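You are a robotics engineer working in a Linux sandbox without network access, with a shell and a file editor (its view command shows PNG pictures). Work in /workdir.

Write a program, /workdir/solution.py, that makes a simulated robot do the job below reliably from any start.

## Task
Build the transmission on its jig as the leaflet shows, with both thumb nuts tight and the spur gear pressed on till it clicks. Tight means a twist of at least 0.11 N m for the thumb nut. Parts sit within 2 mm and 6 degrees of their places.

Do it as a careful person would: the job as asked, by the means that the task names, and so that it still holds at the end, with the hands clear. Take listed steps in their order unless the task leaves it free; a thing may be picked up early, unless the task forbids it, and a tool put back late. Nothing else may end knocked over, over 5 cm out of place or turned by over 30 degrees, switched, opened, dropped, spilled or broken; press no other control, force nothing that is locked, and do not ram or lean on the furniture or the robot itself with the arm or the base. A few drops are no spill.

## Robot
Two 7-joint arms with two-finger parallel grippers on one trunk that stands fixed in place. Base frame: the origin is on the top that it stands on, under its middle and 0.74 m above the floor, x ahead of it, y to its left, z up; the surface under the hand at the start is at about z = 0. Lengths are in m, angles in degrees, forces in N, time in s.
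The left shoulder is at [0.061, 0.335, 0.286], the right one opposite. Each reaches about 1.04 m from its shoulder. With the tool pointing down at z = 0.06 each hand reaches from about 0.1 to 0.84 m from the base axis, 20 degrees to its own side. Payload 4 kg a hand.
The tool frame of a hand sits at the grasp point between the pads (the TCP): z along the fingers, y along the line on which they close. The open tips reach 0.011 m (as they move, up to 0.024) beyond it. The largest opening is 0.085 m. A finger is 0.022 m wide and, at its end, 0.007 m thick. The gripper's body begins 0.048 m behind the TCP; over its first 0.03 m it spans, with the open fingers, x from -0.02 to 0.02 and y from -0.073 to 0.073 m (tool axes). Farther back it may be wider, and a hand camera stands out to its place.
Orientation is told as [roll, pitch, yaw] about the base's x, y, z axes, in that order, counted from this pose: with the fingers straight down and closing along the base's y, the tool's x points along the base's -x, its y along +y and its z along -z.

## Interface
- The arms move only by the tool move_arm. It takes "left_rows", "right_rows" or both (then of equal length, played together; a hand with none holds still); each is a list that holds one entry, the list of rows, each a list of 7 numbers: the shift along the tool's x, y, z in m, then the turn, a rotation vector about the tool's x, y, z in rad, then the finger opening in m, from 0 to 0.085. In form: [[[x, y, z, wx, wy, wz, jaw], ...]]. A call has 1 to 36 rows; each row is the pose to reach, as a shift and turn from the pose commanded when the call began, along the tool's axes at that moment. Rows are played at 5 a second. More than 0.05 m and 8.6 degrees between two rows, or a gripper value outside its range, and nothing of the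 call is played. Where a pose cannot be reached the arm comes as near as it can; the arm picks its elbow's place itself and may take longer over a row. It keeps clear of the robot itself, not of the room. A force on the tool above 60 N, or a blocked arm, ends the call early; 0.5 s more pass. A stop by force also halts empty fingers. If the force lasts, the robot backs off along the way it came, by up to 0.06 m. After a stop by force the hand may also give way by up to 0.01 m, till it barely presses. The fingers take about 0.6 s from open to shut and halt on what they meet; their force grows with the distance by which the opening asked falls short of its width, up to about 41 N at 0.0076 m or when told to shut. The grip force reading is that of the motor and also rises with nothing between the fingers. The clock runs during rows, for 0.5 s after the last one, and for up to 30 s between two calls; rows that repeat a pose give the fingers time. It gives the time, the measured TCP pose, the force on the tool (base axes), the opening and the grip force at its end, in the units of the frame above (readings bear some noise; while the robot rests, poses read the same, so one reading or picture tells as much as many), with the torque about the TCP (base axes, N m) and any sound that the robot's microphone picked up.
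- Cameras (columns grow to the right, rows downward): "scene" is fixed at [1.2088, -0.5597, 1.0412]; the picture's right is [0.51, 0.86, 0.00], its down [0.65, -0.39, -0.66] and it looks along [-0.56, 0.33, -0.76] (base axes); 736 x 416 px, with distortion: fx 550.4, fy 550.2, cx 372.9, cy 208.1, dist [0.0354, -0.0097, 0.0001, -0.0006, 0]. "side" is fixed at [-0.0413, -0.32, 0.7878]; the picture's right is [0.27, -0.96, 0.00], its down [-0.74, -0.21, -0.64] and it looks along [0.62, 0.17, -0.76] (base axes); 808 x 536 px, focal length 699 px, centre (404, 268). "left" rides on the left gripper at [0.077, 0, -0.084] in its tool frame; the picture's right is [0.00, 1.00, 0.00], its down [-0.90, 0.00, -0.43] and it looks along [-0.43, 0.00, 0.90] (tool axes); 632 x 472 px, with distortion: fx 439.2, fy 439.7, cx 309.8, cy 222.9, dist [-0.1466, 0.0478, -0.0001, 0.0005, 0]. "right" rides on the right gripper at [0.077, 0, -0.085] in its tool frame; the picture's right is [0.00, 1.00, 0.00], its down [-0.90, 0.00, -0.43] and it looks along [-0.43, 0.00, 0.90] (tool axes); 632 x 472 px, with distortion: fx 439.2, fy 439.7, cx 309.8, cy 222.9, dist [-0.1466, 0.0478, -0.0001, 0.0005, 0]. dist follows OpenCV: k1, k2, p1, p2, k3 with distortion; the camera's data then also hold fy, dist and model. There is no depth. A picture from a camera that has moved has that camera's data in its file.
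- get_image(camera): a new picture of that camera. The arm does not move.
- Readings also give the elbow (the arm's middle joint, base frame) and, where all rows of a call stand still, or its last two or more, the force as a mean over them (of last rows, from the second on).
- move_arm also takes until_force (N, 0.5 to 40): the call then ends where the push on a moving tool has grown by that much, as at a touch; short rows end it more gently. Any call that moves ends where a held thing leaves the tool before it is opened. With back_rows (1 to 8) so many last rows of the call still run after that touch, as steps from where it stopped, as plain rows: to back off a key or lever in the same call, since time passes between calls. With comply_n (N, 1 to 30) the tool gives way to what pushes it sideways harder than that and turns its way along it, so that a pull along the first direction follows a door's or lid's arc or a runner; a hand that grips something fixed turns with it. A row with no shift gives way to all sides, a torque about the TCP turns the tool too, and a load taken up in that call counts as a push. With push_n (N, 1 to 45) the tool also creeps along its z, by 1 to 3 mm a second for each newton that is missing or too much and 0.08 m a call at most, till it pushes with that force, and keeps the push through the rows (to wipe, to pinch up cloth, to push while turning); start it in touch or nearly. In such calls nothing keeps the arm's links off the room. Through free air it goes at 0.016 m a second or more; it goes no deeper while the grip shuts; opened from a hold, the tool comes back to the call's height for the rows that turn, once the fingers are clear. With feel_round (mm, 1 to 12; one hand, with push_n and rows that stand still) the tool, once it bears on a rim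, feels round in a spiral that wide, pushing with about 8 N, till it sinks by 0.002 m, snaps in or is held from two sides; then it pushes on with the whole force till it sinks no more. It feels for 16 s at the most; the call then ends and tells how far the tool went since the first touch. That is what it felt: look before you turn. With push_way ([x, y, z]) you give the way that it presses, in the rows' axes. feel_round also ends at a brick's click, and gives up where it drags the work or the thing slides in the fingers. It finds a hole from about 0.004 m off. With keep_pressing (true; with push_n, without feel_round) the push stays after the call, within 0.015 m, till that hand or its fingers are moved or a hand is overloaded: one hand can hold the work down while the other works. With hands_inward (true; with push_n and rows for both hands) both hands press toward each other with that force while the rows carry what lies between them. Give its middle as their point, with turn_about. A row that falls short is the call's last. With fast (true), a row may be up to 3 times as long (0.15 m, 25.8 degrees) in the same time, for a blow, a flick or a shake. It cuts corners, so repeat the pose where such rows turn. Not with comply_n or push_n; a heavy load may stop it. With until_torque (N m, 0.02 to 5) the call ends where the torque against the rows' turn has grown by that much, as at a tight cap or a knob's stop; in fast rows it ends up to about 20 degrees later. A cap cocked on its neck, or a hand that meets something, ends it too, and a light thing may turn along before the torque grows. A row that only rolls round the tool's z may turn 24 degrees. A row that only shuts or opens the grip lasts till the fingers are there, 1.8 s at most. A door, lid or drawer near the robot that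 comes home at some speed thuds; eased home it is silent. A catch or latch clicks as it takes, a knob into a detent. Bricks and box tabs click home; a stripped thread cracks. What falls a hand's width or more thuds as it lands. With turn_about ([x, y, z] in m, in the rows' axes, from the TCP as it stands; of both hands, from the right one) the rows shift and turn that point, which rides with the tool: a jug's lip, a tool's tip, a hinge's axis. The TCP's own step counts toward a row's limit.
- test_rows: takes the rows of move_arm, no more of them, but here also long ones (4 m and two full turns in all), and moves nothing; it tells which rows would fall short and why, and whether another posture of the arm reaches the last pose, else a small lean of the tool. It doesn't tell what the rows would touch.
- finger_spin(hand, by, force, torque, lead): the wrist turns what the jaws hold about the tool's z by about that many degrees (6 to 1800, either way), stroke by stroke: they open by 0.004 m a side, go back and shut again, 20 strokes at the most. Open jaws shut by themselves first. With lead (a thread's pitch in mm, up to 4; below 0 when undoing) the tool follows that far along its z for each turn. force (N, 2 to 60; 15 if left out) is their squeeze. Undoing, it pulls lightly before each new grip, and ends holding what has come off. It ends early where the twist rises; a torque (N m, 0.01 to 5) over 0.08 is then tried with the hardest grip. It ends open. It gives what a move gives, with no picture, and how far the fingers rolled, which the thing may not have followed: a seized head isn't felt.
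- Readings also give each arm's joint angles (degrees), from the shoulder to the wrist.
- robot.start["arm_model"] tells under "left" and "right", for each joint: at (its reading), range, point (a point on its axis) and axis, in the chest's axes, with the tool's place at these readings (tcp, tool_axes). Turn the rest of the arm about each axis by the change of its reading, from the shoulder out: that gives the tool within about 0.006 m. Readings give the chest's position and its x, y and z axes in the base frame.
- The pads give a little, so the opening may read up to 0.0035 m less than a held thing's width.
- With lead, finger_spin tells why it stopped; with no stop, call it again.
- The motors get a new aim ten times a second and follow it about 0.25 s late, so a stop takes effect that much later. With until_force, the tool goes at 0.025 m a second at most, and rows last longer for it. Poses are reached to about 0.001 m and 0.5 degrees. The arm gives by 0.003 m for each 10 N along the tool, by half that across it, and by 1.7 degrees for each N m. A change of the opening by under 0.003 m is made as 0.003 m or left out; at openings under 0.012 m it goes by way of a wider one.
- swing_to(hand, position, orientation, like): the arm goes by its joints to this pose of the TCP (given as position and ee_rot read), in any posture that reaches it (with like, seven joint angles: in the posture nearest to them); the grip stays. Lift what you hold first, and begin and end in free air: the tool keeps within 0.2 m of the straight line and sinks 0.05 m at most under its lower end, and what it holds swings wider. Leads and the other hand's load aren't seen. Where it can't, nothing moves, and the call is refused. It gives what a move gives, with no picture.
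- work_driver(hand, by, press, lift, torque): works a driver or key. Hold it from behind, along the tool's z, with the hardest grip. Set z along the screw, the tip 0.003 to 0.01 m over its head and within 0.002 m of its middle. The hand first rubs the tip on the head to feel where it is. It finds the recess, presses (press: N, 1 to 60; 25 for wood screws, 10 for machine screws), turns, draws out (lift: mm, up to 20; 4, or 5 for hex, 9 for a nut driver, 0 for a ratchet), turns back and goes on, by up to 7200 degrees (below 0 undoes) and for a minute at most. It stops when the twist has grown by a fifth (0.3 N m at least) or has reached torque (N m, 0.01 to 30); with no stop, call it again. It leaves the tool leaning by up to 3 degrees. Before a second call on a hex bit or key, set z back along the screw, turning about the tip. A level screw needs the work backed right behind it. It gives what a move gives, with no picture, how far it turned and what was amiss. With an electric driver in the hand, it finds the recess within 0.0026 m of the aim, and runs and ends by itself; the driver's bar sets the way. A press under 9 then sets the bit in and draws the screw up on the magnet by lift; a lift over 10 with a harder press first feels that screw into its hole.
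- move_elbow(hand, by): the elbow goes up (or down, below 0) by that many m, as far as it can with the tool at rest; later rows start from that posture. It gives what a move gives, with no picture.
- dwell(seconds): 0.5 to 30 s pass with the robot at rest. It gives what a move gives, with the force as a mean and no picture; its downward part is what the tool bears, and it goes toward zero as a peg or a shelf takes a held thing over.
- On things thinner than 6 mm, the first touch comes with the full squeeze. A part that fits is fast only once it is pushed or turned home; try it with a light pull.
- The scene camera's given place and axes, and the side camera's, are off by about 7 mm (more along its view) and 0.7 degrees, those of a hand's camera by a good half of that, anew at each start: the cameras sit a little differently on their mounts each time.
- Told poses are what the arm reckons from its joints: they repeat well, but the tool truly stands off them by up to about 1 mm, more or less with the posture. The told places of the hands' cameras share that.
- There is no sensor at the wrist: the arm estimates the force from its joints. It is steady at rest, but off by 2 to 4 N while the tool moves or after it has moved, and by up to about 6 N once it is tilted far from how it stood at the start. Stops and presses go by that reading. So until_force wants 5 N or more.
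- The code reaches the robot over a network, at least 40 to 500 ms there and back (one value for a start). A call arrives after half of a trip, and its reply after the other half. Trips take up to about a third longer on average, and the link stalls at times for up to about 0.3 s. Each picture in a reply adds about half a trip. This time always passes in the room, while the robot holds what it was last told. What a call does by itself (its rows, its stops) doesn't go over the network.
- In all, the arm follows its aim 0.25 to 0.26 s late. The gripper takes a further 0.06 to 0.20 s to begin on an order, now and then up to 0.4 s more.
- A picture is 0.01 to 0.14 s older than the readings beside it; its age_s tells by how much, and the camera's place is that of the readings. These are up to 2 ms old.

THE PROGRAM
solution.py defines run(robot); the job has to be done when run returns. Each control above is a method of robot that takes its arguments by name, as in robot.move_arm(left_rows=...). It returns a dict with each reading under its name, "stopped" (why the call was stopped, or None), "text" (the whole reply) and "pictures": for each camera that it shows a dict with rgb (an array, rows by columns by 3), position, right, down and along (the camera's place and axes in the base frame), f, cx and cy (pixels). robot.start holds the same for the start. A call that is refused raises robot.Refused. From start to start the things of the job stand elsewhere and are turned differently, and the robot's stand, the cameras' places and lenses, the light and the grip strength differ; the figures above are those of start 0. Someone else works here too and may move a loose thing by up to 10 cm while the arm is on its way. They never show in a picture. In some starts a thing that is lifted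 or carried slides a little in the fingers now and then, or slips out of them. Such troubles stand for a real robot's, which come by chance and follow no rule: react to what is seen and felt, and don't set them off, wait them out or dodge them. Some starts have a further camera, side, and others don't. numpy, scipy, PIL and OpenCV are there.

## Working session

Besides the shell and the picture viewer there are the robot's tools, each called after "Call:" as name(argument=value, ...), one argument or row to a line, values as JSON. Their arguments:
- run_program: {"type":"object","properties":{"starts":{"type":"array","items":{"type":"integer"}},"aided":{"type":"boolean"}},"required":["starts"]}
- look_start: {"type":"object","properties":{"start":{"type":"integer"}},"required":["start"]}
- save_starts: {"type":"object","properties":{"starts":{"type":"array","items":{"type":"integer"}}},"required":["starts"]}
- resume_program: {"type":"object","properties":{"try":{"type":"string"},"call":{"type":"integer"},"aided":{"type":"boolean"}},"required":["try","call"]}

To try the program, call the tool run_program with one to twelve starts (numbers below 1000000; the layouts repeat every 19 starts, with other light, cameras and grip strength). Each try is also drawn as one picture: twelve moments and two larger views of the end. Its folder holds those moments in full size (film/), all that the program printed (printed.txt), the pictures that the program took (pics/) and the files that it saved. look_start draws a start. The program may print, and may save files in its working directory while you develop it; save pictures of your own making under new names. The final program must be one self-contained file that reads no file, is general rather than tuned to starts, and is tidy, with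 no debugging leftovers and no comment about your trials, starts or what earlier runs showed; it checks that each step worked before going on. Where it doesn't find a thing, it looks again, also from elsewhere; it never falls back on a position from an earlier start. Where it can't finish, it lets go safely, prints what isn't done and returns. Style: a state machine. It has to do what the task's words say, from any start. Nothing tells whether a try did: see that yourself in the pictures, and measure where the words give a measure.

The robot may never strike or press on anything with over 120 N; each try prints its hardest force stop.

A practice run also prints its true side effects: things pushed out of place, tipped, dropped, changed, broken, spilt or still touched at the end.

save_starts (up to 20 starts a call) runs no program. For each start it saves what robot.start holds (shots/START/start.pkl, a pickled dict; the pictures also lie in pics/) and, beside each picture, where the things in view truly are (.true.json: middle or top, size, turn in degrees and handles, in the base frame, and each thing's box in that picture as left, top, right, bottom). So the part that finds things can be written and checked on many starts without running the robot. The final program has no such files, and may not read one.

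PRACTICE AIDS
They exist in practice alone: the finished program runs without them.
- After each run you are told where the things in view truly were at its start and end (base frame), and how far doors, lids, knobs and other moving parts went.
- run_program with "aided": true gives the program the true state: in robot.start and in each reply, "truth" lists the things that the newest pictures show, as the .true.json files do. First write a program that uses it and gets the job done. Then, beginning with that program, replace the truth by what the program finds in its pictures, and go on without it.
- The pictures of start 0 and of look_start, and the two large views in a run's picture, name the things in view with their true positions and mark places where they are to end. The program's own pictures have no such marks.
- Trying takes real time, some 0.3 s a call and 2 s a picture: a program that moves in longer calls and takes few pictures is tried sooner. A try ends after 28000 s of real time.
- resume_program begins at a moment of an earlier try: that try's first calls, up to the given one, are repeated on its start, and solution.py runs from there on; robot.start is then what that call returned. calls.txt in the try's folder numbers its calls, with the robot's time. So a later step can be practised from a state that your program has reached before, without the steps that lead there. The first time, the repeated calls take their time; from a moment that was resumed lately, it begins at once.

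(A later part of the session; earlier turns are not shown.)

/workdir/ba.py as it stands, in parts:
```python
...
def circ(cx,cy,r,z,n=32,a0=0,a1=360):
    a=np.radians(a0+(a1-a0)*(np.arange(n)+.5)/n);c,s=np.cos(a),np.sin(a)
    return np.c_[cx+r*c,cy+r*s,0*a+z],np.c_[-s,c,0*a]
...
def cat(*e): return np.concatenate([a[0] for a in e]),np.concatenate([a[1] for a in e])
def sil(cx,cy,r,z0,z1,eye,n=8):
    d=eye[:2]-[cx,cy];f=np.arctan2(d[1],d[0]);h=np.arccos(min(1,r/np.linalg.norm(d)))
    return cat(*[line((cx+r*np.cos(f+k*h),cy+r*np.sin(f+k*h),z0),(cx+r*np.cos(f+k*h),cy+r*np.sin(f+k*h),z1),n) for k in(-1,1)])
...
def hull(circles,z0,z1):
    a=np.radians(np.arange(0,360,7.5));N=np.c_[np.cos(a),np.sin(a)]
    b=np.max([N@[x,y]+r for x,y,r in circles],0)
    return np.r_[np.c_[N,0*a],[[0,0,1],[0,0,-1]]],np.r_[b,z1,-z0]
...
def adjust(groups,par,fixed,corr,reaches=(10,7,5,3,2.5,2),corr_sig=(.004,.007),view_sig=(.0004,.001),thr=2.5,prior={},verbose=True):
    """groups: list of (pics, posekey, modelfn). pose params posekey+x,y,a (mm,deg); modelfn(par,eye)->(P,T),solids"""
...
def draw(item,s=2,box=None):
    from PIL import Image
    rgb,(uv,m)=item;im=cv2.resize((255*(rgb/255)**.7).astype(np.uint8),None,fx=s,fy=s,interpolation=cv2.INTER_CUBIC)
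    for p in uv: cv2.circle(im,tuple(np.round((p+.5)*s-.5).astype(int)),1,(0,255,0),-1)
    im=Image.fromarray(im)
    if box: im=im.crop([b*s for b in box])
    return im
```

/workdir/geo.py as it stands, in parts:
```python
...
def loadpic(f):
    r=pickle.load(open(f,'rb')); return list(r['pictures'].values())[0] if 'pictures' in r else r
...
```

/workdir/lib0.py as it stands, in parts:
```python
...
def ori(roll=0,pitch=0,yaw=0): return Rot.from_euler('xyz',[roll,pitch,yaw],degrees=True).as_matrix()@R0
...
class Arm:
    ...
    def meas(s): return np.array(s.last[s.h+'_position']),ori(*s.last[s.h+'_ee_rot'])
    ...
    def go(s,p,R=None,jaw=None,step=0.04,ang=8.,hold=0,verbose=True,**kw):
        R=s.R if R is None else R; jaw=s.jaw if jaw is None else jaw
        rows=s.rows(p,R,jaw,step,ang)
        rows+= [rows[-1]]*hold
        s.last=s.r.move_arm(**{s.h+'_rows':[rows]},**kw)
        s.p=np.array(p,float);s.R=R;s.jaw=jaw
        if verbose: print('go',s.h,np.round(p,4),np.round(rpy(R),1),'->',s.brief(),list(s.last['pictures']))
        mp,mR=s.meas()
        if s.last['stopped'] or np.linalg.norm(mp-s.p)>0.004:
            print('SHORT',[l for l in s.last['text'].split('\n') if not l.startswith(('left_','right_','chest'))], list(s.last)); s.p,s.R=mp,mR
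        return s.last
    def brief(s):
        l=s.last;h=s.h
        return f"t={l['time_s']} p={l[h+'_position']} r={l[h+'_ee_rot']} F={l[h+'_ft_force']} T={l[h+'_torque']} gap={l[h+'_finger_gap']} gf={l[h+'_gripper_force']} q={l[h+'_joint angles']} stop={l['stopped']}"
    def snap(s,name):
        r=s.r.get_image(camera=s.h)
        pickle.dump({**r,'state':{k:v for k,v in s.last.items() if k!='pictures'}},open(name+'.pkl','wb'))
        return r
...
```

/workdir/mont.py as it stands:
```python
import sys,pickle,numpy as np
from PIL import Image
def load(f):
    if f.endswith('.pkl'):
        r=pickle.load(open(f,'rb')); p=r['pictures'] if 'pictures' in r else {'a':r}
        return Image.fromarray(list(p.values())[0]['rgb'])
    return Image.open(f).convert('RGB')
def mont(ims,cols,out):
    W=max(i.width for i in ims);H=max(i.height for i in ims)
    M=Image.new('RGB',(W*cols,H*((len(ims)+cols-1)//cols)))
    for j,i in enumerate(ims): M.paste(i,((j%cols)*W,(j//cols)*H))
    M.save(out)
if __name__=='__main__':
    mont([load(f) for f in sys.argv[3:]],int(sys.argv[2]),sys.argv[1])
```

View /workdir/v/a.png

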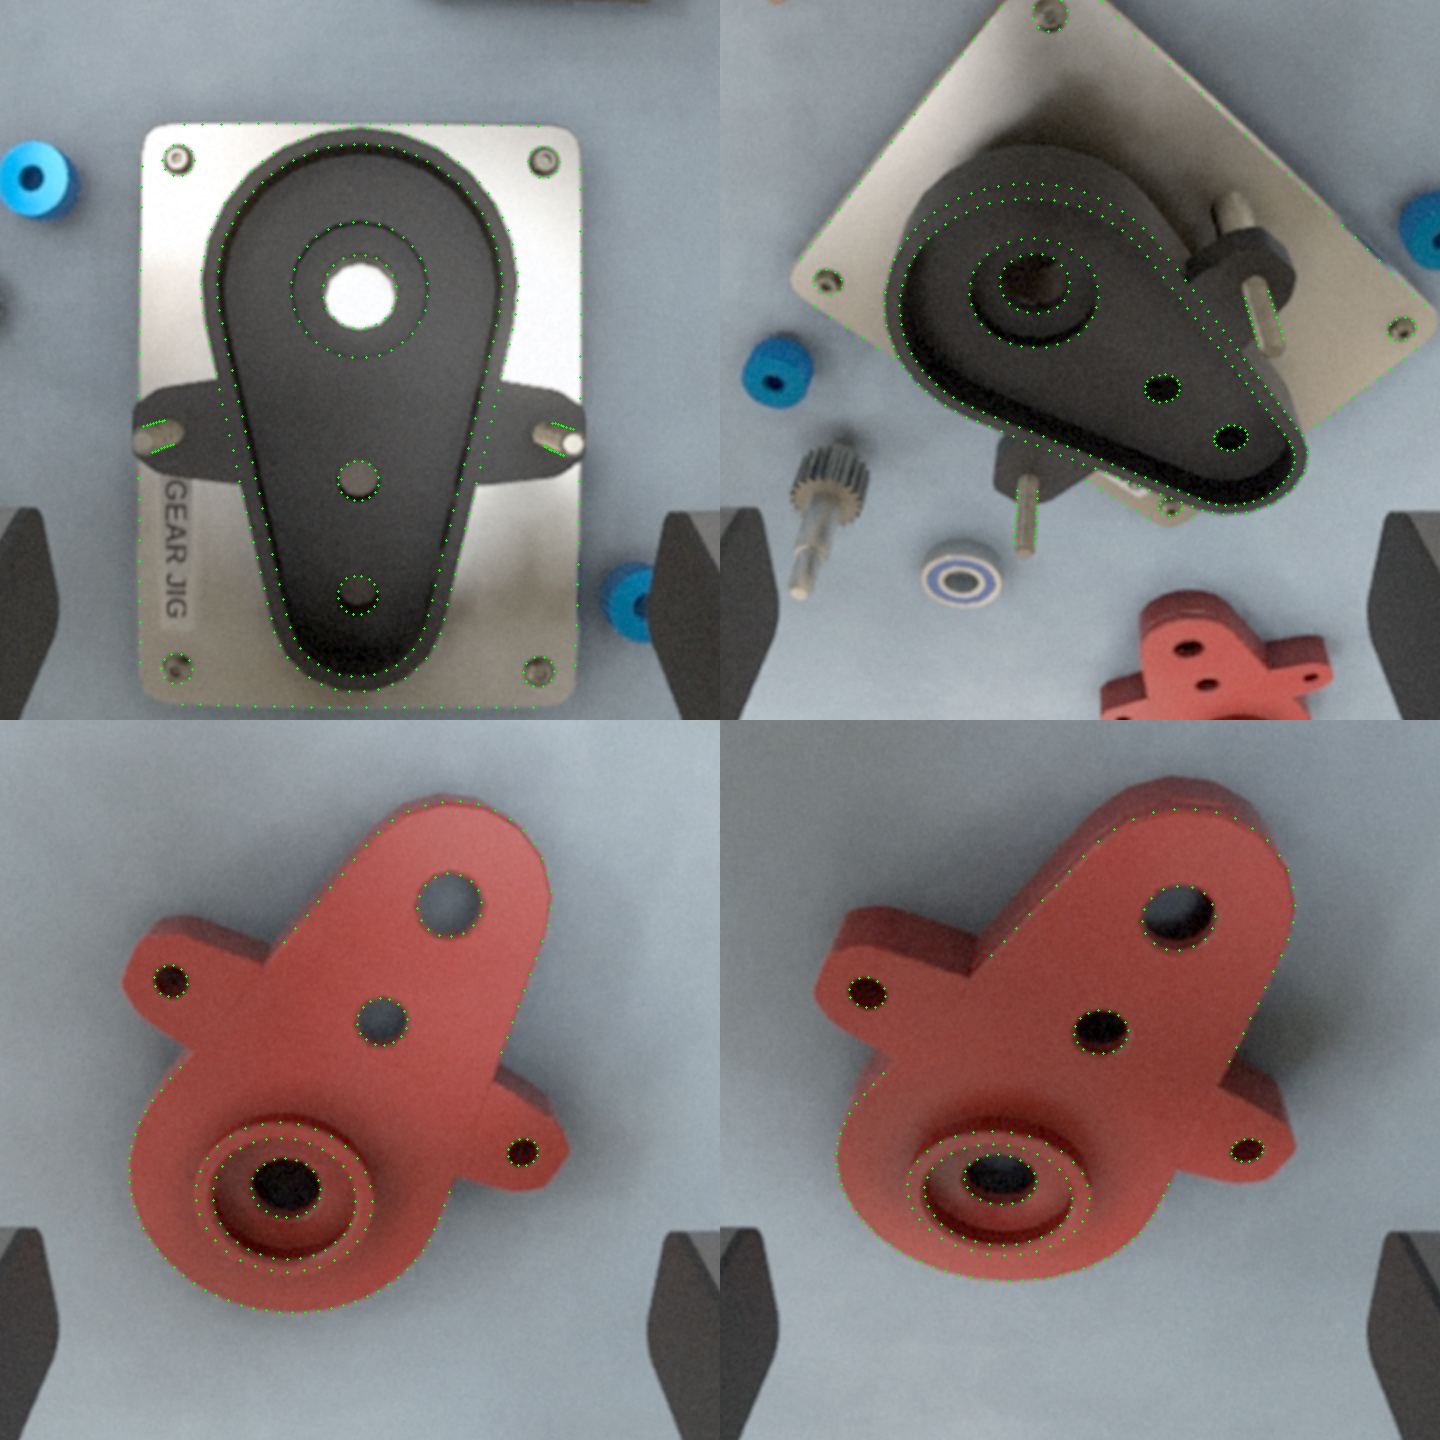

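```bash
cd /workdir
cat lib0.py > solution.py; cat >> solution.py <<'EOF'
def run(robot):
    L=Arm(robot,'left');A=Arm(robot,'right')
    T={}
    for t in robot.start['truth']: T.setdefault(t['name'],[]).append(t)
    A.go([0.45,-0.25,0.2],verbose=False)
    L.go([0.30,0.05,0.32],ori(0,0,-90))
    L.go([0.30,0.02,0.28],ori(0,-62,-90))
    print(L.snap('l0')['pictures']['left']['position'])
    for name,zg in (('differential gear',0.063),('idler gear',0.053),('top shaft',0.058)):
        c=T[name][0]['centre']
        A.go([c[0],c[1],0.12],ori(),0.04,verbose=False)
        A.go([c[0],c[1],zg],verbose=False);A.snap(name[:3]+'_pre')
        A.go(A.p,jaw=0.0,hold=3);A.snap(name[:3]+'_held')
        A.go([c[0],c[1],0.12],verbose=False);A.snap(name[:3]+'_lift')
        A.go([0.30,-0.13,0.27]);L.snap(name[:3]+'_side');A.snap(name[:3]+'_own')
        if name=='top shaft':
            A.go([0.30,-0.2,0.17],verbose=False);L.snap('grip_side');A.go(A.p,ori(0,0,-90),verbose=False);L.snap('grip_front');A.go(A.p,ori(),verbose=False)
        A.go([c[0],c[1],0.12],verbose=False)
        A.go([c[0],c[1],zg],verbose=False)
        A.go(A.p,jaw=0.04,hold=3)
        A.go([c[0],c[1],0.12],verbose=False)
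    A.go([0.30,-0.2,0.17],ori(0,0,-90),jaw=0.085,verbose=False);L.snap('grip_open')
    A.go(A.p,jaw=0.04,hold=2,verbose=False);L.snap('grip_40')
    A.go([0.48,-0.27,0.1],ori(),verbose=False)
    for g in (0.0,0.03,0.06,0.085):
        A.go([0.48,-0.27,0.035],jaw=g,hold=2)
        A.go([0.48,-0.27,0.0],until_force=8)
        print([l for l in A.last['text'].split('\n') if not l.startswith(('left','right_','chest'))])
        A.last=robot.dwell(seconds=0.5);print(A.brief())
EOF
```

```text
(no output)
```

Call:
run_program(
  starts=[9],
  aided=true,
)

```text
start 9: the program ran to its end; ended at 100 s after 68 calls; force stops 0; side effects: none; picture: runs/005_start9/film.png
truly, at the start (base frame, m): differential gear middle [0.4, -0.271, 0.029], turned 0.0 degrees; idler gear middle [0.263, -0.157, 0.02], turned -99.0 degrees; top shaft middle [0.516, -0.168, 0.03], turned 109.0 degrees; large ball bearing middle [0.578, -0.189, 0.004], turned -34.0 degrees; large ball bearing middle [0.293, 0.091, 0.004], turned -16.0 degrees; gear cover middle [0.695, -0.178, 0.01], turned 152.0 degrees; thumb nut middle [0.589, 0.0, 0.007], turned 156.0 degrees; thumb nut middle [0.485, -0.151, 0.007], turned 32.0 degrees; spur gear middle [0.869, -0.047, 0.008], turned -180.0 degrees; leaflet middle [0.646, 0.183, 0.133], turned 3.0 degrees; gear block middle [0.35, -0.025, 0.011], turned 0.0 degrees
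truly, at the end (base frame, m): differential gear middle [0.401, -0.271, 0.029], turned 0.0 degrees; idler gear middle [0.263, -0.157, 0.02], turned -99.0 degrees; top shaft middle [0.516, -0.168, 0.03], turned 108.0 degrees; large ball bearing middle [0.578, -0.189, 0.004], turned -34.0 degrees; large ball bearing middle [0.293, 0.091, 0.004], turned -16.0 degrees; gear cover middle [0.695, -0.178, 0.01], turned 152.0 degrees; thumb nut middle [0.589, 0.0, 0.007], turned 156.0 degrees; thumb nut middle [0.485, -0.151, 0.007], turned 32.0 degrees; spur gear middle [0.869, -0.047, 0.008], turned -180.0 degrees; gear block middle [0.35, -0.025, 0.011], turned 0.0 degrees; leaflet middle [0.646, 0.183, 0.133], turned 3.0 degrees
'right_ee_rot', 'right_ft_force', 'right_torque', 'right_finger_gap', 'right_gripper_force', 'right_joint angles', 'right_elbow', "right joints allow a turn about the tool's z of", 'chest position', 'chest axes', 'stops so far', 'stopped in row 1 (right hand)', 'truth', 'pictures']
['time_s: 93.9', "right joints allow a turn about the tool's z of: [360.0, -60.0]", 'stops so far: 1', "stopped in row 1 (right hand): the force on the tool changed by as much as was asked; the commanded pose now lies on the row's line, as far along as the tool got"]
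t=95.2 p=[0.4805, -0.2702, 0.019] r=[0.0, 0.0, 0.0] F=[0.8, 1.8, 0.7] T=[-0.23, 0.22, -0.15] gap=0.06 gf=0.0 q=[-18.6, 49.1, -40.7, 109.7, 49.3, 40.5, 127.8] stop=None
go right [ 0.48  -0.27   0.035] [0. 0. 0.] -> t=96.6 p=[0.4798, -0.2701, 0.0351] r=[0.0, 0.0, 0.0] F=[1.4, 1.2, -0.2] T=[-0.33, 0.19, -0.16] gap=0.0849 gf=0.1 q=[-19.7, 47.5, -42.5, 109.4, 47.5, 42.5, 129.2] stop=None []
go right [ 0.48 -0.27  0.  ] [0. 0. 0.] -> t=98.8 p=[0.4797, -0.2699, 0.0109] r=[0.0, 0.0, 0.0] F=[-0.1, 0.6, 3.0] T=[-0.05, 0.12, -0.16] gap=0.0852 gf=0.4 q=[-18.0, 49.8, -39.7, 110.0, 50.3, 39.4, 126.9] stop=stopped in row 1 (right hand): the force on the tool changed by as much as was asked; the commanded pose now lies on the row's line, as far along as the tool got []
SHORT ['time_s: 98.8', "right joints allow a turn about the tool's z of: [360.0, -60.0]", 'stops so far: 1', "stopped in row 1 (right hand): the force on the tool changed by as much as was asked; the commanded pose now lies on the row's line, as far along as the tool got"] ['stopped', 'text', 'time_s', 'left_position', 'left_ee_rot', 'left_ft_force', 'left_torque', 'left_finger_gap', 'left_gripper_force', 'left_joint angles', 'left_elbow', 'right_position', 'right_ee_rot', 'right_ft_force', 'right_torque', 'right_finger_gap', 'right_gripper_force', 'right_joint angles', 'right_elbow', "right joints allow a turn about the tool's z of", 'chest position', 'chest axes', 'stops so far', 'stopped in row 1 (right hand)', 'truth', 'pictures']
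['time_s: 98.8', "right joints allow a turn about the tool's z of: [360.0, -60.0]", 'stops so far: 1', "stopped in row 1 (right hand): the force on the tool changed by as much as was asked; the commanded pose now lies on the row's line, as far along as the tool got"]
t=100.1 p=[0.4798, -0.2701, 0.0109] r=[0.0, 0.0, 0.0] F=[0.1, 1.3, 2.0] T=[-0.08, 0.13, -0.14] gap=0.0852 gf=0.2 q=[-18.1, 49.8, -39.7, 110.0, 50.3, 39.4, 126.9] stop=None
```

```bash
cd /workdir; d=$(ls -d runs/*_start9 | tail -1); grep -v SHORT $d/printed.txt | sed 's/ q=\[[^]]*\]//' | cut -c1-230 | head -12; python3 -c "
from mont import *
d='$d/'
mont([load(d+n+'.pkl').rotate(180).point(lambda v:255*(v/255)**0.7) for n in ('dif_side','idl_side','top_side','grip_side','grip_front','grip_open')],3,'v/a.png')
mont([load(d+n+'.pkl').crop((160,150,460,472)).point(lambda v:255*(v/255)**0.7) for n in ('dif_lift','idl_lift','top_lift')],3,'v/b.png')
"
```

```text
go left [0.3  0.05 0.32] [  0.   0. -90.] -> t=5.0 p=[0.2997, 0.0504, 0.3196] r=[0.3, 0.0, -90.2] F=[-1.7, 0.7, 0.1] T=[-0.14, -0.21, 0.09] gap=0.0852 gf=0.0 stop=None []
go left [0.3  0.02 0.28] [  0. -62. -90.] -> t=7.0 p=[0.2987, 0.0321, 0.3134] r=[0.4, -7.2, -90.4] F=[-0.7, 1.4, -0.5] T=[-0.21, -0.19, 0.06] gap=0.0852 gf=0.0 stop=stopped in row 3 (left hand): the arm was blocked (forearm on som
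[0.2987 0.1193 0.3875]
go right [ 0.4   -0.271  0.063] [0. 0. 0.] -> t=12.7 p=[0.3992, -0.2708, 0.0634] r=[0.0, -0.1, 0.0] F=[0.5, 0.0, 0.6] T=[-0.04, 0.02, 0.02] gap=0.0111 gf=38.0 stop=None []
go right [ 0.3  -0.13  0.27] [0. 0. 0.] -> t=17.7 p=[0.3001, -0.13, 0.2701] r=[0.0, -0.1, 0.0] F=[-0.1, -0.4, -0.6] T=[0.02, -0.04, -0.12] gap=0.0111 gf=37.8 stop=None []
go right [ 0.4   -0.271  0.063] [0. 0. 0.] -> t=25.3 p=[0.4002, -0.2708, 0.0635] r=[0.0, -0.1, 0.0] F=[-1.3, -1.0, -0.1] T=[0.1, 0.05, -0.13] gap=0.0399 gf=0.0 stop=None []
go right [ 0.263 -0.157  0.053] [0. 0. 0.] -> t=32.0 p=[0.2631, -0.1576, 0.0533] r=[0.0, -0.1, 0.0] F=[-0.1, -0.1, 0.6] T=[0.01, 0.01, -0.07] gap=0.0081 gf=37.9 stop=None []
go right [ 0.3  -0.13  0.27] [0. 0. 0.] -> t=35.7 p=[0.2995, -0.1303, 0.2707] r=[-0.1, -0.1, 0.0] F=[-0.2, -1.5, -0.3] T=[0.16, -0.02, -0.07] gap=0.0081 gf=38.2 stop=None []
go right [ 0.263 -0.157  0.053] [0. 0. 0.] -> t=41.4 p=[0.2629, -0.1571, 0.053] r=[0.0, -0.1, 0.0] F=[0.5, 0.6, -0.2] T=[-0.14, 0.3, -0.08] gap=0.0396 gf=0.2 stop=None []
go right [ 0.516 -0.168  0.058] [0. 0. 0.] -> t=48.8 p=[0.5158, -0.1679, 0.058] r=[0.0, -0.1, 0.0] F=[-0.3, -0.1, -0.2] T=[-0.1, 0.0, -0.13] gap=0.0099 gf=38.2 stop=None []
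go right [ 0.3  -0.13  0.27] [0. 0. 0.] -> t=53.3 p=[0.2984, -0.1309, 0.2697] r=[-0.1, -0.1, 0.0] F=[0.9, -1.2, -1.2] T=[0.26, 0.3, 0.0] gap=0.0099 gf=37.4 stop=None []
go right [ 0.516 -0.168  0.058] [0. 0. 0.] -> t=69.6 p=[0.5161, -0.1677, 0.0592] r=[0.0, -0.2, 0.1] F=[-0.4, 0.4, 0.1] T=[-0.19, 0.04, 0.0] gap=0.0405 gf=0.1 stop=None []
```

View /workdir/v/a.png

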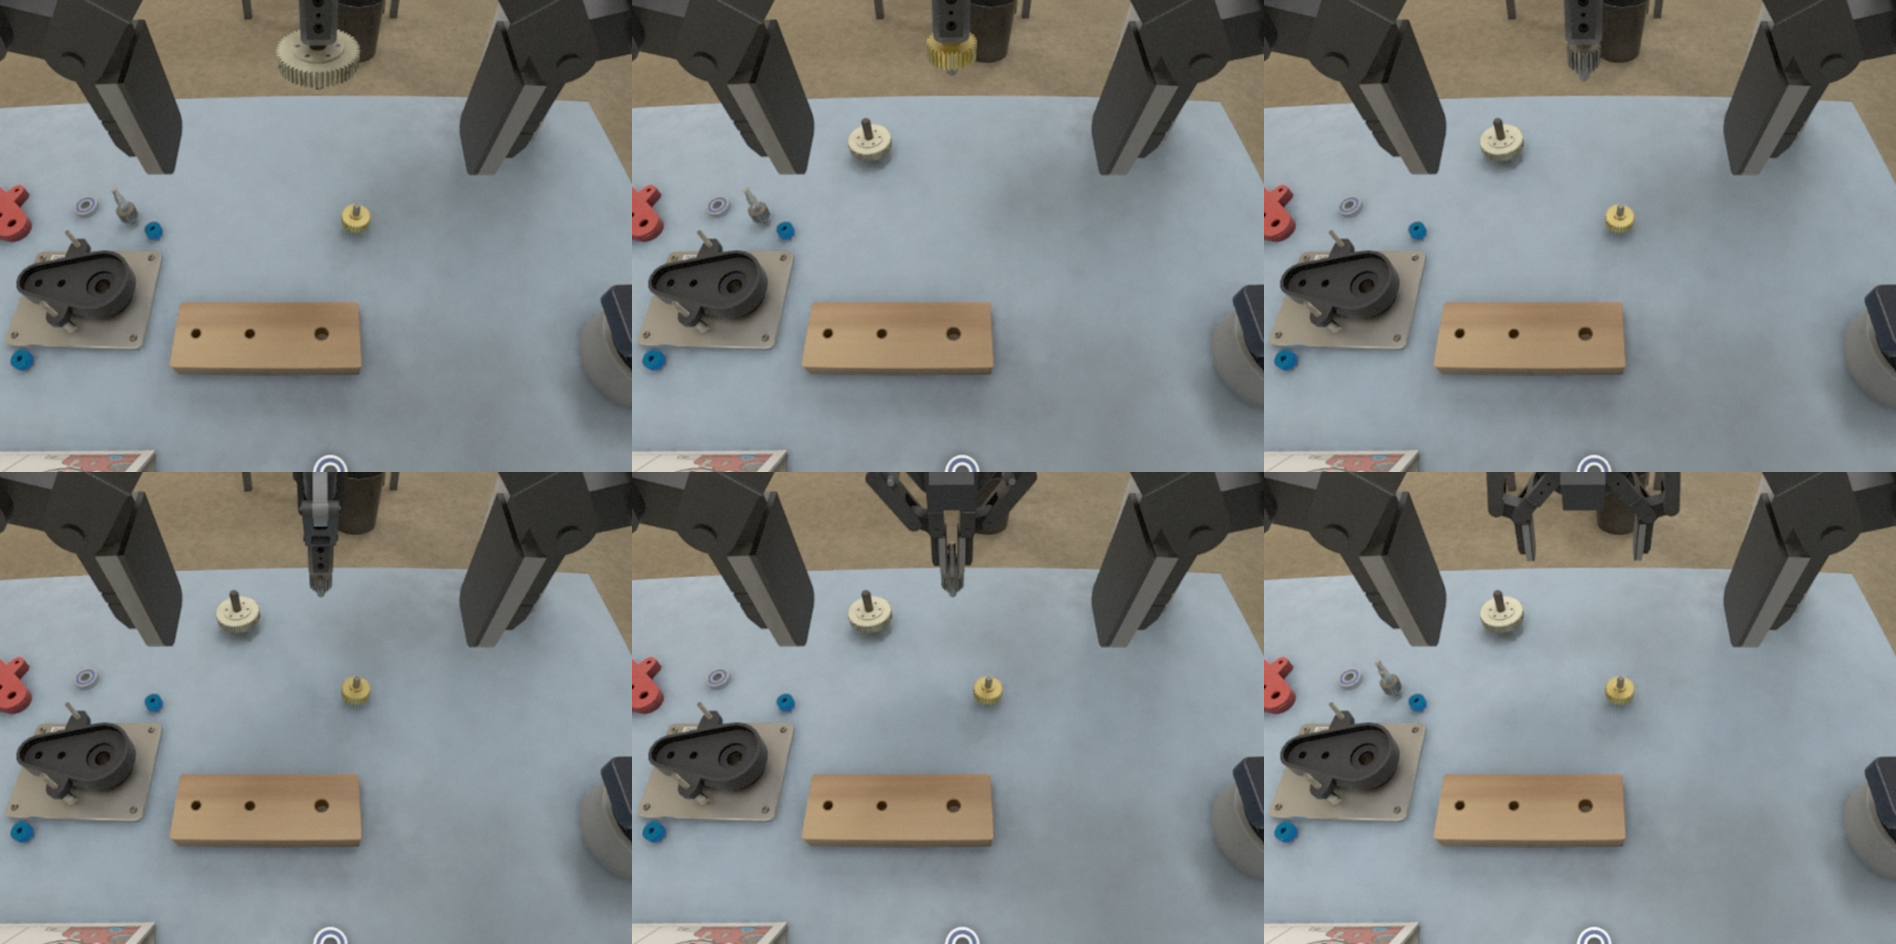

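View /workdir/v/b.png

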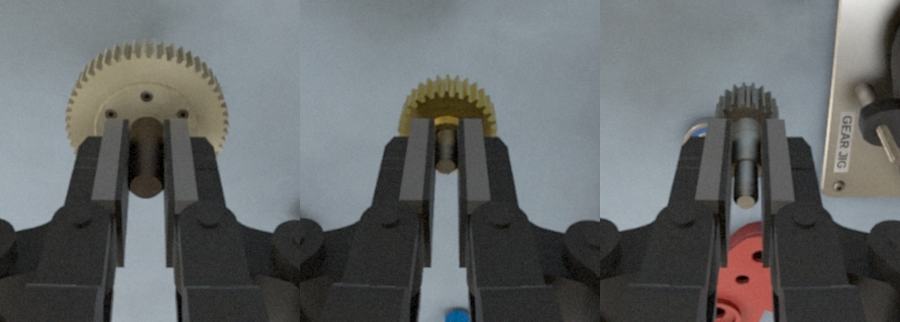

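```bash
cd /workdir; sed -i "s/, list(s.last))/)/" lib0.py; grep -E "^t=|stopped in row 3" runs/005_start9/printed.txt | cut -c1-130; cat > t3.py <<'EOF'
from ba import *
from mont import mont
d='runs/004_start9/'
q9,corr=pickle.load(open('ba9.pkl','rb'))
def cyl(r,z0,z1): return hull([(0,0,r)],z0,z1)
def near(r,z,eye,n=24,half=80):
    f=np.degrees(np.arctan2(eye[1],eye[0]));return circ(0,0,r,z,n,f-half,f+half)
def diff(q,eye):
    E=[circ(0,0,q['dr'],q['dz1'],80),near(q['dr'],q['dz0'],eye,40),circ(0,0,q['dhr'],q['dhz'],30),sil(0,0,q['dsr'],q['dhz']+2,54,eye,12),circ(0,0,q['dtr'],q['dtz'],16)]
    return cat(*E),[cyl(q['dr']-1,q['dz0'],q['dz1']),cyl(q['dhr'],q['dz1'],q['dhz']),cyl(q['dsr'],0,56)]
def idler(q,eye):
    E=[circ(0,0,q['ir'],q['iz1'],60),near(q['ir'],q['iz0'],eye,30),circ(0,0,q['ihr'],q['ihz'],20),sil(0,0,q['isr'],q['ihz']+2,37,eye,8),circ(0,0,q['itr'],q['itz'],12)]
    return cat(*E),[cyl(q['ir']-1,q['iz0'],q['iz1']),cyl(q['ihr'],q['iz1'],q['ihz']),cyl(q['isr'],0,38)]
def shaft(q,eye):
    E=[circ(0,0,q['sr'],q['sz1'],40),near(q['sr'],q['sz0'],eye,20),circ(0,0,q['shr'],q['shz'],16),sil(0,0,q['shr'],q['sz1']+2,q['shz']-2,eye,10),sil(0,0,q['ssr'],q['shz']+2,57,eye,8),circ(0,0,q['str'],q['stz'],12)]
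    return cat(*E),[cyl(q['sr']-1,q['sz0'],q['sz1']),cyl(q['shr'],q['sz1'],q['shz']),cyl(q['ssr'],0,58)]
par=dict(Dx=400,Dy=-271,Da=0,dr=26,dz1=30,dz0=18,dhr=16,dhz=32,dsr=5.75,dtr=4.5,dtz=58,Ix=263,Iy=-157,Ia=0,ir=14,iz1=23,iz0=11,ihr=6,ihz=26,isr=4,itr=2.8,itz=40,
 Sx=516,Sy=-168,Sa=0,sr=10,sz1=24,sz0=11,shr=5,shz=46,ssr=3.7,str=2.5,stz=59)
G=[([loadpic(d+f'{n}{i}.pkl') for i in range(k)],c,m) for n,k,c,m in(('diff',5,'D',diff),('idler',5,'I',idler),('shaft',4,'S',shaft))]
pose=[a+b for a in'DIS' for b in'xy']
q,_,o,vc=adjust(G,par,[k for k in par if k not in pose],corr,(10,8,6,5),corr_sig=(1e-5,1e-5))
q,_,o,vc=adjust(G,q,['Da','Ia','Sa'],corr,(8,7,6,6,5,5,4,4,4,3),corr_sig=(1e-5,1e-5))
mont([draw(o[i],2,(200,120,420,350)) for i in (1,2,8,9,12,13)],3,'v/a.png')
EOF
python3 t3.py
```

```text
go left [0.3  0.02 0.28] [  0. -62. -90.] -> t=7.0 p=[0.2987, 0.0321, 0.3134] r=[0.4, -7.2, -90.4] F=[-0.7, 1.4, -0.5] T=[-0.21, -
SHORT ['time_s: 7.0', "left joints allow a turn about the tool's z of: [20.0, -360.0]", 'the left forearm leant on something, up t
t=86.3 p=[0.4795, -0.2696, 0.024] r=[0.1, 0.0, 0.0] F=[0.3, -0.6, 0.0] T=[0.11, 0.25, -0.04] gap=0.0 gf=27.4 q=[-18.9, 48.6, -41.2
t=90.6 p=[0.4799, -0.27, 0.0237] r=[0.1, 0.0, 0.0] F=[0.0, 1.2, -0.3] T=[-0.21, 0.1, -0.1] gap=0.03 gf=0.0 q=[-19.0, 48.6, -41.2, 
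t=95.2 p=[0.4805, -0.2702, 0.019] r=[0.0, 0.0, 0.0] F=[0.8, 1.8, 0.7] T=[-0.23, 0.22, -0.15] gap=0.06 gf=0.0 q=[-18.6, 49.1, -40.7
t=100.1 p=[0.4798, -0.2701, 0.0109] r=[0.0, 0.0, 0.0] F=[0.1, 1.3, 2.0] T=[-0.08, 0.13, -0.14] gap=0.0852 gf=0.2 q=[-18.1, 49.8, -
mad 1.261 corr [ 0.96  1.06 -1.44 -0.47 -0.87 -8.36] [0.01 0.01 0.01 0.01 0.01 0.01]
Dx=400.47(0.19) Dy=-271.36(0.19) Ix=262.84(0.19) Iy=-157.09(0.19) Sx=517.82(0.22) Sy=-168.33(0.21)
mad 0.674 corr [ 0.96  1.06 -1.45 -0.47 -0.87 -8.36] [0.01 0.01 0.01 0.01 0.01 0.01]
Dx=400.87(0.21) Dy=-271.24(0.20) dr=25.64(0.08) dz1=30.22(0.40) dz0=15.96(0.45) dhr=16.35(0.06) dhz=30.94(0.40) dsr=5.56(0.02) dtr=4.16(0.02) dtz=58.25(0.32) Ix=263.45(0.21) Iy=-157.80(0.21) ir=14.98(0.05) iz1=23.70(0.38) iz0=12.38(0.41) ihr=6.60(0.03) ihz=27.04(0.37) isr=3.97(0.02) itr=2.84(0.03) itz=40.16(0.33) Sx=516.99(0.32) Sy=-168.27(0.21) sr=10.56(0.04) sz1=25.78(0.47) sz0=13.71(0.52) shr=4.86(0.03) shz=46.73(0.41) ssr=3.42(0.03) str=2.21(0.03) stz=59.03(0.37)
```

View /workdir/v/a.png

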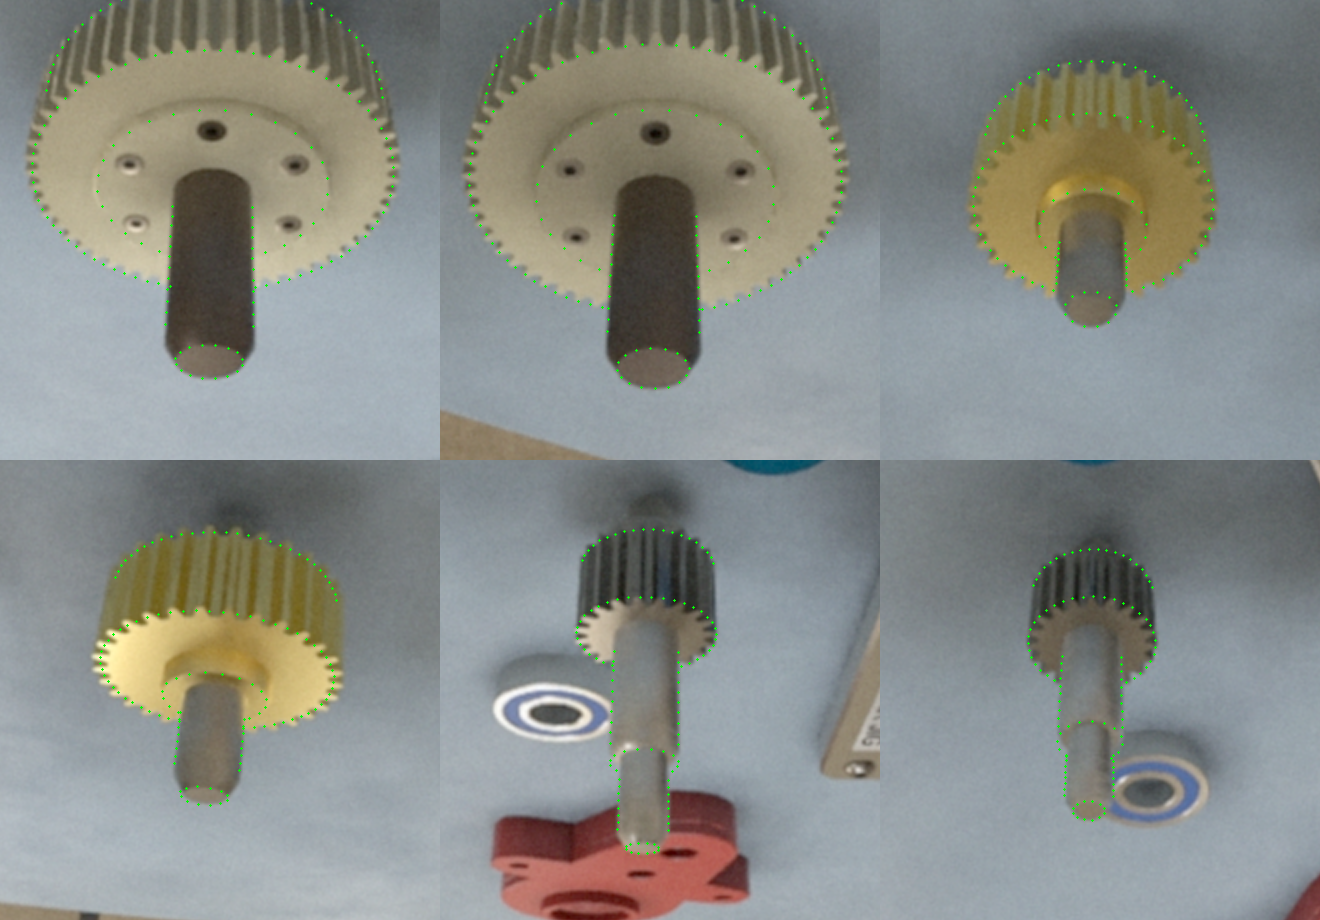

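```bash
cd /workdir
cat lib0.py > solution.py; cat >> solution.py <<'EOF'
def tip(g): return (24.3-(56-np.sqrt(56**2-(g*500-6.3)**2)))/1000
def run(robot):
    A=Arm(robot,'right')
    T={}
    for t in robot.start['truth']: T.setdefault(t['name'],[]).append(t)
    J=np.array([0.515,-0.070])
    def say(tag):
        l=A.last;print(tag,l['time_s'],l['right_position'],l['right_ft_force'],l['right_torque'],l['right_finger_gap'],[x[:260] for x in l['text'].split('\n') if not x.startswith(('left','right_','right joints','chest','time','stops so'))])
    def go(*a,**k): A.go(*a,verbose=False,**k)
    def truth(n):
        r=robot.get_image(camera='right');print('  truth',[(t['centre'],t['tilt'],t['yaw']) for t in r['truth'] if t['name']==n])
    def pick(c,ztip,w,name,yaw=0,extra=0.014):
        go([A.p[0],A.p[1],0.14]);go([c[0],c[1],0.14],ori(0,0,yaw),min(0.085,w+extra))
        go([c[0],c[1],ztip+tip(w)],step=0.025,hold=1);A.snap(name+'_pre');go(A.p,jaw=0.0,hold=3);say(name+' grip');A.snap(name+'_held')
        go([c[0],c[1],0.14])
    def place(xy,zfree,zgoal,w,name,F=12,rel=0.006):
        go([xy[0],xy[1],0.14],ori());A.snap(name+'_over');go([xy[0],xy[1],zfree],step=0.02,hold=2);A.snap(name+'_near');say('near')
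        go([xy[0],xy[1],zgoal],until_force=F);say(name+' down')
        if rel:
            go(A.p,jaw=w+rel,hold=2);go([xy[0],xy[1],0.13]);A.snap(name+'_done')
    def press(xy,z0,z1,F):
        go([xy[0],xy[1],0.13],jaw=0.0,hold=2);go([xy[0],xy[1],z0]);go([xy[0],xy[1],z1],until_force=F);say('press');go([xy[0],xy[1],0.14])
    pick(T['large ball bearing'][0]['centre'],0.004,0.028,'b1')
    place(J,0.066,0.05,0.028,'b1');truth('large ball bearing')
    press(J+[0.004,0],0.07,0.05,25);truth('large ball bearing')
    pick(T['differential gear'][0]['centre'],0.037,0.011,'diff');place(J,0.061+0.041,0.07,0.011,'diff');truth('differential gear')
    pick(T['idler gear'][0]['centre'],0.029,0.008,'idler');place(J+[0.0408,0],0.053+0.042,0.06,0.008,'idler');truth('idler gear')
    pick(T['top shaft'][0]['centre'],0.032,0.010,'shaft');place(J+[0.0656,0],0.056+0.042,0.06,0.010,'shaft');truth('top shaft')
    t=T['gear cover'][0];a=np.radians(t['yaw']);c=np.array(t['centre'][:2])-0.0256*np.array([np.cos(a),np.sin(a)])
    pick(c,0.002,0.064,'cover',t['yaw'],0.016);place(J,0.02+0.088,0.055,0.064,'cover',rel=0.012);truth('gear cover')
    for k in (0,1):
        s=J+[0.03,(0.038,-0.038)[k]]
        pick(T['thumb nut'][k]['centre'],0.003,0.019,f'nut{k}');place(s,0.027+0.075,0.08,0.019,f'nut{k}',F=6,rel=0)
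        for i in range(4):
            A.last=robot.finger_spin(hand='right',by=1500,force=15,torque=0.15,lead=0.8);say('spin');A.p,A.R=A.meas();A.jaw=A.last['right_finger_gap']
            if 'twist' in A.last['text']: break
        go([A.p[0],A.p[1],0.14]);A.snap(f'nut{k}_done');truth('thumb nut')
    pick(T['large ball bearing'][1]['centre'],0.004,0.028,'b2')
    place(J,0.028+0.085,0.07,0.028,'b2');truth('large ball bearing')
    pick(T['spur gear'][0]['centre'],0.007,0.018,'spur')
    place(J+[0.0656,0],0.031+0.088,0.08,0.018,'spur',F=10,rel=0)
    go(A.p-[0,0,0.02],until_force=35);say('spur press');truth('spur gear')
    go(A.p,jaw=0.03,hold=2);go([A.p[0],A.p[1],0.15]);A.snap('end');truth('spur gear')
EOF
```

```text
(no output)
```

Call:
run_program(
  starts=[7],
  aided=true,
)

```text
start 7: the program ran to its end; ended at 184 s after 157 calls; force stops 0; side effects: none; picture: runs/006_start7/film.png
truly, at the start (base frame, m): differential gear middle [0.307, -0.197, 0.029], turned 105.0 degrees; idler gear middle [0.379, -0.138, 0.02], turned -45.0 degrees; top shaft middle [0.303, -0.108, 0.03], turned 2.0 degrees; large ball bearing middle [0.628, -0.18, 0.004], turned -125.0 degrees; large ball bearing middle [0.685, -0.054, 0.004], turned -60.0 degrees; gear cover middle [0.762, -0.224, 0.01], turned -10.0 degrees; thumb nut middle [0.467, 0.017, 0.007], turned -97.0 degrees; thumb nut middle [0.4, -0.111, 0.007], turned -163.0 degrees; spur gear middle [0.501, -0.208, 0.008], turned 23.0 degrees; gear block middle [0.35, -0.025, 0.011], turned 0.0 degrees; leaflet middle [0.59, 0.192, 0.133], turned -2.0 degrees
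truly, at the end (base frame, m): differential gear middle [0.515, -0.07, 0.051], turned 104.0 degrees; idler gear middle [0.555, -0.07, 0.046], turned -52.0 degrees; top shaft middle [0.58, -0.07, 0.056], turned 2.0 degrees; large ball bearing middle [0.515, -0.07, 0.034], turned -125.0 degrees; large ball bearing middle [0.685, -0.054, 0.004], turned -60.0 degrees; gear cover middle [0.54, -0.07, 0.054], turned 0.0 degrees; thumb nut middle [0.467, 0.017, 0.007], turned -97.0 degrees; thumb nut middle [0.56, -0.084, 0.065], turned 42.0 degrees; spur gear middle [0.535, -0.162, 0.008], turned 12.0 degrees; gear block middle [0.35, -0.025, 0.011], turned 0.0 degrees; leaflet middle [0.59, 0.192, 0.133], turned -2.0 degrees
d out of reach, approached as far as the arm can: row 1 (row 1: joint 1, 7 at its end (1 is at the shoulder); short by 0.022 m and 0.0 degrees)', "right joints allow a turn about the tool's z of: [0.0, -360.0]"]
b2 down 164.8 [0.5758, -0.0953, 0.1222] [0.2, 0.0, 0.8] [0.19, 0.03, 0.04] 0.0 ['right hand out of reach, approached as far as the arm can: row 1 (row 1: joint 1, 7 at its end (1 is at the shoulder); short by 0.022 m and 0.0 degrees)']
SHORT ['time_s: 167.2', 'right hand out of reach, approached as far as the arm can: row 1 (row 1: joint 1, 7 at its end (1 is at the shoulder); short by 0.023 m and 0.0 degrees)', "right joints allow a turn about the tool's z of: [0.0, -360.0]"]
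  truth [([0.515, -0.07, 0.034], 0, -125.0), ([0.685, -0.054, 0.004], 0, -60.0)]
SHORT ['time_s: 169.8', 'right hand out of reach, approached as far as the arm can: row 1 (row 1: joint 1, 7 at its end (1 is at the shoulder); short by 0.008 m and 4.0 degrees)', "right joints allow a turn about the tool's z of: [0.0, -360.0]"]
spur grip 173.9 [0.5004, -0.2075, 0.0308] [0.4, -0.3, 0.2] [0.15, -0.07, 0.14] 0.018 []
SHORT ['time_s: 176.7', 'right hand out of reach, approached as far as the arm can: row 3 (row 3: joint 1, 7 at its end (1 is at the shoulder); short by 0.023 m and 7.0 degrees)', "right joints allow a turn about the tool's z of: [0.0, -360.0]"]
SHORT ['time_s: 177.7', 'right hand out of reach, approached as far as the arm can: row 1 (row 1: joint 1, 7 at its end (1 is at the shoulder); short by 0.012 m and 1.0 degrees)', "right joints allow a turn about the tool's z of: [0.0, -360.0]"]
near 177.7 [0.5282, -0.1631, 0.1383] [0.2, 0.8, -0.1] [-0.19, -0.01, 0.08] 0.018 ['right hand out of reach, approached as far as the arm can: row 1 (row 1: joint 1, 7 at its end (1 is at the shoulder); short by 0.012 m and 1.0 degrees)']
SHORT ['time_s: 179.0', 'right hand out of reach, approached as far as the arm can: row 1 (row 1: joint 1, 7 at its end (1 is at the shoulder); short by 0.022 m and 1.0 degrees)', "right joints allow a turn about the tool's z of: [0.0, -360.0]"]
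spur down 179.0 [0.533, -0.1574, 0.1339] [1.1, -0.3, 0.5] [0.02, 0.15, 0.11] 0.018 ['right hand out of reach, approached as far as the arm can: row 1 (row 1: joint 1, 7 at its end (1 is at the shoulder); short by 0.022 m and 1.0 degrees)']
spur press 180.6 [0.5329, -0.1581, 0.1139] [0.7, 1.0, 0.8] [-0.12, 0.11, 0.29] 0.018 []
  truth [([0.531, -0.157, 0.091], 1, 9.0)]
  truth [([0.535, -0.162, 0.008], 0, 12.0)]
```

```bash
cd /workdir; d=$(ls -d runs/*_start7 | tail -1); grep -v -E "^SHORT|^near" $d/printed.txt | sed 's/the force on the tool changed by as much as was asked; the commanded pose now lies on the row.s line, as far along as the tool got/F/' | cut -c1-420
```

```text
b1 grip 8.0 [0.628, -0.1798, 0.0277] [0.6, 0.9, 0.4] [0.03, 0.1, 0.11] 0.0275 []
b1 down 14.6 [0.5141, -0.0705, 0.0604] [-0.6, 0.3, 0.8] [-0.04, -0.23, 0.2] 0.0275 ["stopped in row 1 (right hand): F"]
  truth [([0.514, -0.07, 0.036], 0, -125.0), ([0.685, -0.054, 0.004], 0, -60.0)]
press 21.3 [0.5194, -0.0697, 0.0612] [-5.1, -3.8, 22.6] [-0.17, 0.26, 0.09] 0.0 []
  truth [([0.515, -0.07, 0.034], 0, -125.0), ([0.685, -0.054, 0.004], 0, -60.0)]
diff grip 29.3 [0.3066, -0.1975, 0.0627] [1.0, 0.5, 1.7] [0.09, 0.14, 0.09] 0.0112 []
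diff down 36.4 [0.5144, -0.0706, 0.0837] [-0.2, 1.1, 1.3] [-0.02, 0.04, -0.04] 0.0112 ["stopped in row 1 (right hand): F"]
  truth [([0.515, -0.07, 0.051], 0, 105.0)]
idler grip 45.4 [0.3796, -0.1381, 0.0533] [1.1, 0.2, 1.4] [0.0, 0.25, 0.1] 0.0079 []
idler down 52.2 [0.5566, -0.0693, 0.0867] [0.3, 0.3, 0.3] [0.05, 0.05, 0.15] 0.0079 ["stopped in row 1 (right hand): F"]
  truth [([0.555, -0.07, 0.046], 0, -51.0)]
shaft grip 63.3 [0.303, -0.1087, 0.056] [0.5, 0.4, 0.7] [-0.03, 0.11, 0.03] 0.0099 []
shaft down 70.8 [0.5802, -0.0708, 0.0818] [-0.2, -0.6, 1.7] [0.13, 0.01, 0.16] 0.0099 ["stopped in row 1 (right hand): F"]
  truth [([0.58, -0.07, 0.056], 0, 2.0)]
cover grip 80.2 [0.7369, -0.2184, 0.0198] [0.0, -0.1, 0.5] [0.04, -0.01, 0.09] 0.0649 []
cover down 88.2 [0.5144, -0.0689, 0.0776] [0.1, 0.9, 0.6] [-0.1, 0.08, 0.02] 0.0649 ["stopped in row 2 (right hand): F"]
  truth [([0.54, -0.071, 0.072], 11, -2.0)]
nut0 grip 96.6 [0.4997, -0.0385, 0.1373] [0.5, 0.2, 1.2] [0.04, -0.08, -0.04] 0.0 []
nut0 down 101.0 [0.524, -0.038, 0.1199] [0.1, -0.8, 0.5] [0.11, -0.04, 0.11] 0.0 ['right hand out of reach, approached as far as the arm can: row 1 (row 1: joint 1 at its end (1 is at the shoulder); short by 0.017 m and 0.0 degrees)']
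spin 103.2 [0.5239, -0.0379, 0.12] [0.0, -0.8, 0.5] [0.1, -0.05, 0.1] 0.0 ['fingers rolled: 0.0', 'strokes: 0', 'stopped: the jaws are shut, and hold nothing']
spin 105.3 [0.5239, -0.0379, 0.12] [0.0, -0.8, 0.4] [0.11, -0.06, 0.11] 0.0 ['fingers rolled: 0.0', 'strokes: 0', 'stopped: the jaws are shut, and hold nothing']
spin 107.4 [0.5239, -0.0379, 0.12] [0.0, -0.7, 0.5] [0.1, -0.07, 0.12] 0.0 ['fingers rolled: 0.0', 'strokes: 0', 'stopped: the jaws are shut, and hold nothing']
spin 109.6 [0.5239, -0.0379, 0.12] [0.0, -0.8, 0.4] [0.1, -0.06, 0.12] 0.0 ['fingers rolled: 0.0', 'strokes: 0', 'stopped: the jaws are shut, and hold nothing']
  truth [([0.467, 0.017, 0.007], 0, -97.0), ([0.4, -0.111, 0.007], 0, -163.0)]
nut1 grip 116.9 [0.3993, -0.1105, 0.0267] [0.5, 0.2, 0.6] [0.06, -0.11, 0.05] 0.0185 []
nut1 down 123.1 [0.5447, -0.1075, 0.0964] [0.8, 0.1, 0.0] [0.08, 0.13, 0.03] 0.0185 ["stopped in row 1 (right hand): F"]
spin 147.5 [0.5461, -0.1098, 0.0937] [1.1, 1.3, 0.5] [-0.11, 0.04, 0.01] 0.0 ['fingers rolled: 280.0', 'strokes: 2', 'stopped: the grip shut on nothing']
spin 149.7 [0.5461, -0.1098, 0.0937] [1.1, 1.3, 0.6] [-0.11, 0.03, 0.02] 0.0 ['fingers rolled: 0.0', 'strokes: 0', 'stopped: the jaws are shut, and hold nothing']
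spin 151.8 [0.5461, -0.1098, 0.0937] [1.0, 1.2, 0.6] [-0.1, 0.03, 0.02] 0.0 ['fingers rolled: 0.0', 'strokes: 0', 'stopped: the jaws are shut, and hold nothing']
spin 153.9 [0.5461, -0.1099, 0.0937] [1.1, 1.2, 0.6] [-0.1, 0.04, 0.02] 0.0 ['fingers rolled: 0.0', 'strokes: 0', 'stopped: the jaws are shut, and hold nothing']
  truth [([0.467, 0.017, 0.007], 0, -97.0), ([0.56, -0.084, 0.065], 180, 42.0)]
b2 grip 160.6 [0.5728, -0.1033, 0.1274] [0.0, 0.0, 0.9] [0.07, 0.0, 0.21] 0.0 []
b2 down 164.8 [0.5758, -0.0953, 0.1222] [0.2, 0.0, 0.8] [0.19, 0.03, 0.04] 0.0 ['right hand out of reach, approached as far as the arm can: row 1 (row 1: joint 1, 7 at its end (1 is at the shoulder); short by 0.022 m and 0.0 degrees)']
  truth [([0.515, -0.07, 0.034], 0, -125.0), ([0.685, -0.054, 0.004], 0, -60.0)]
spur grip 173.9 [0.5004, -0.2075, 0.0308] [0.4, -0.3, 0.2] [0.15, -0.07, 0.14] 0.018 []
spur down 179.0 [0.533, -0.1574, 0.1339] [1.1, -0.3, 0.5] [0.02, 0.15, 0.11] 0.018 ['right hand out of reach, approached as far as the arm can: row 1 (row 1: joint 1, 7 at its end (1 is at the shoulder); short by 0.022 m and 1.0 degrees)']
spur press 180.6 [0.5329, -0.1581, 0.1139] [0.7, 1.0, 0.8] [-0.12, 0.11, 0.29] 0.018 []
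  truth [([0.531, -0.157, 0.091], 1, 9.0)]
  truth [([0.535, -0.162, 0.008], 0, 12.0)]
```

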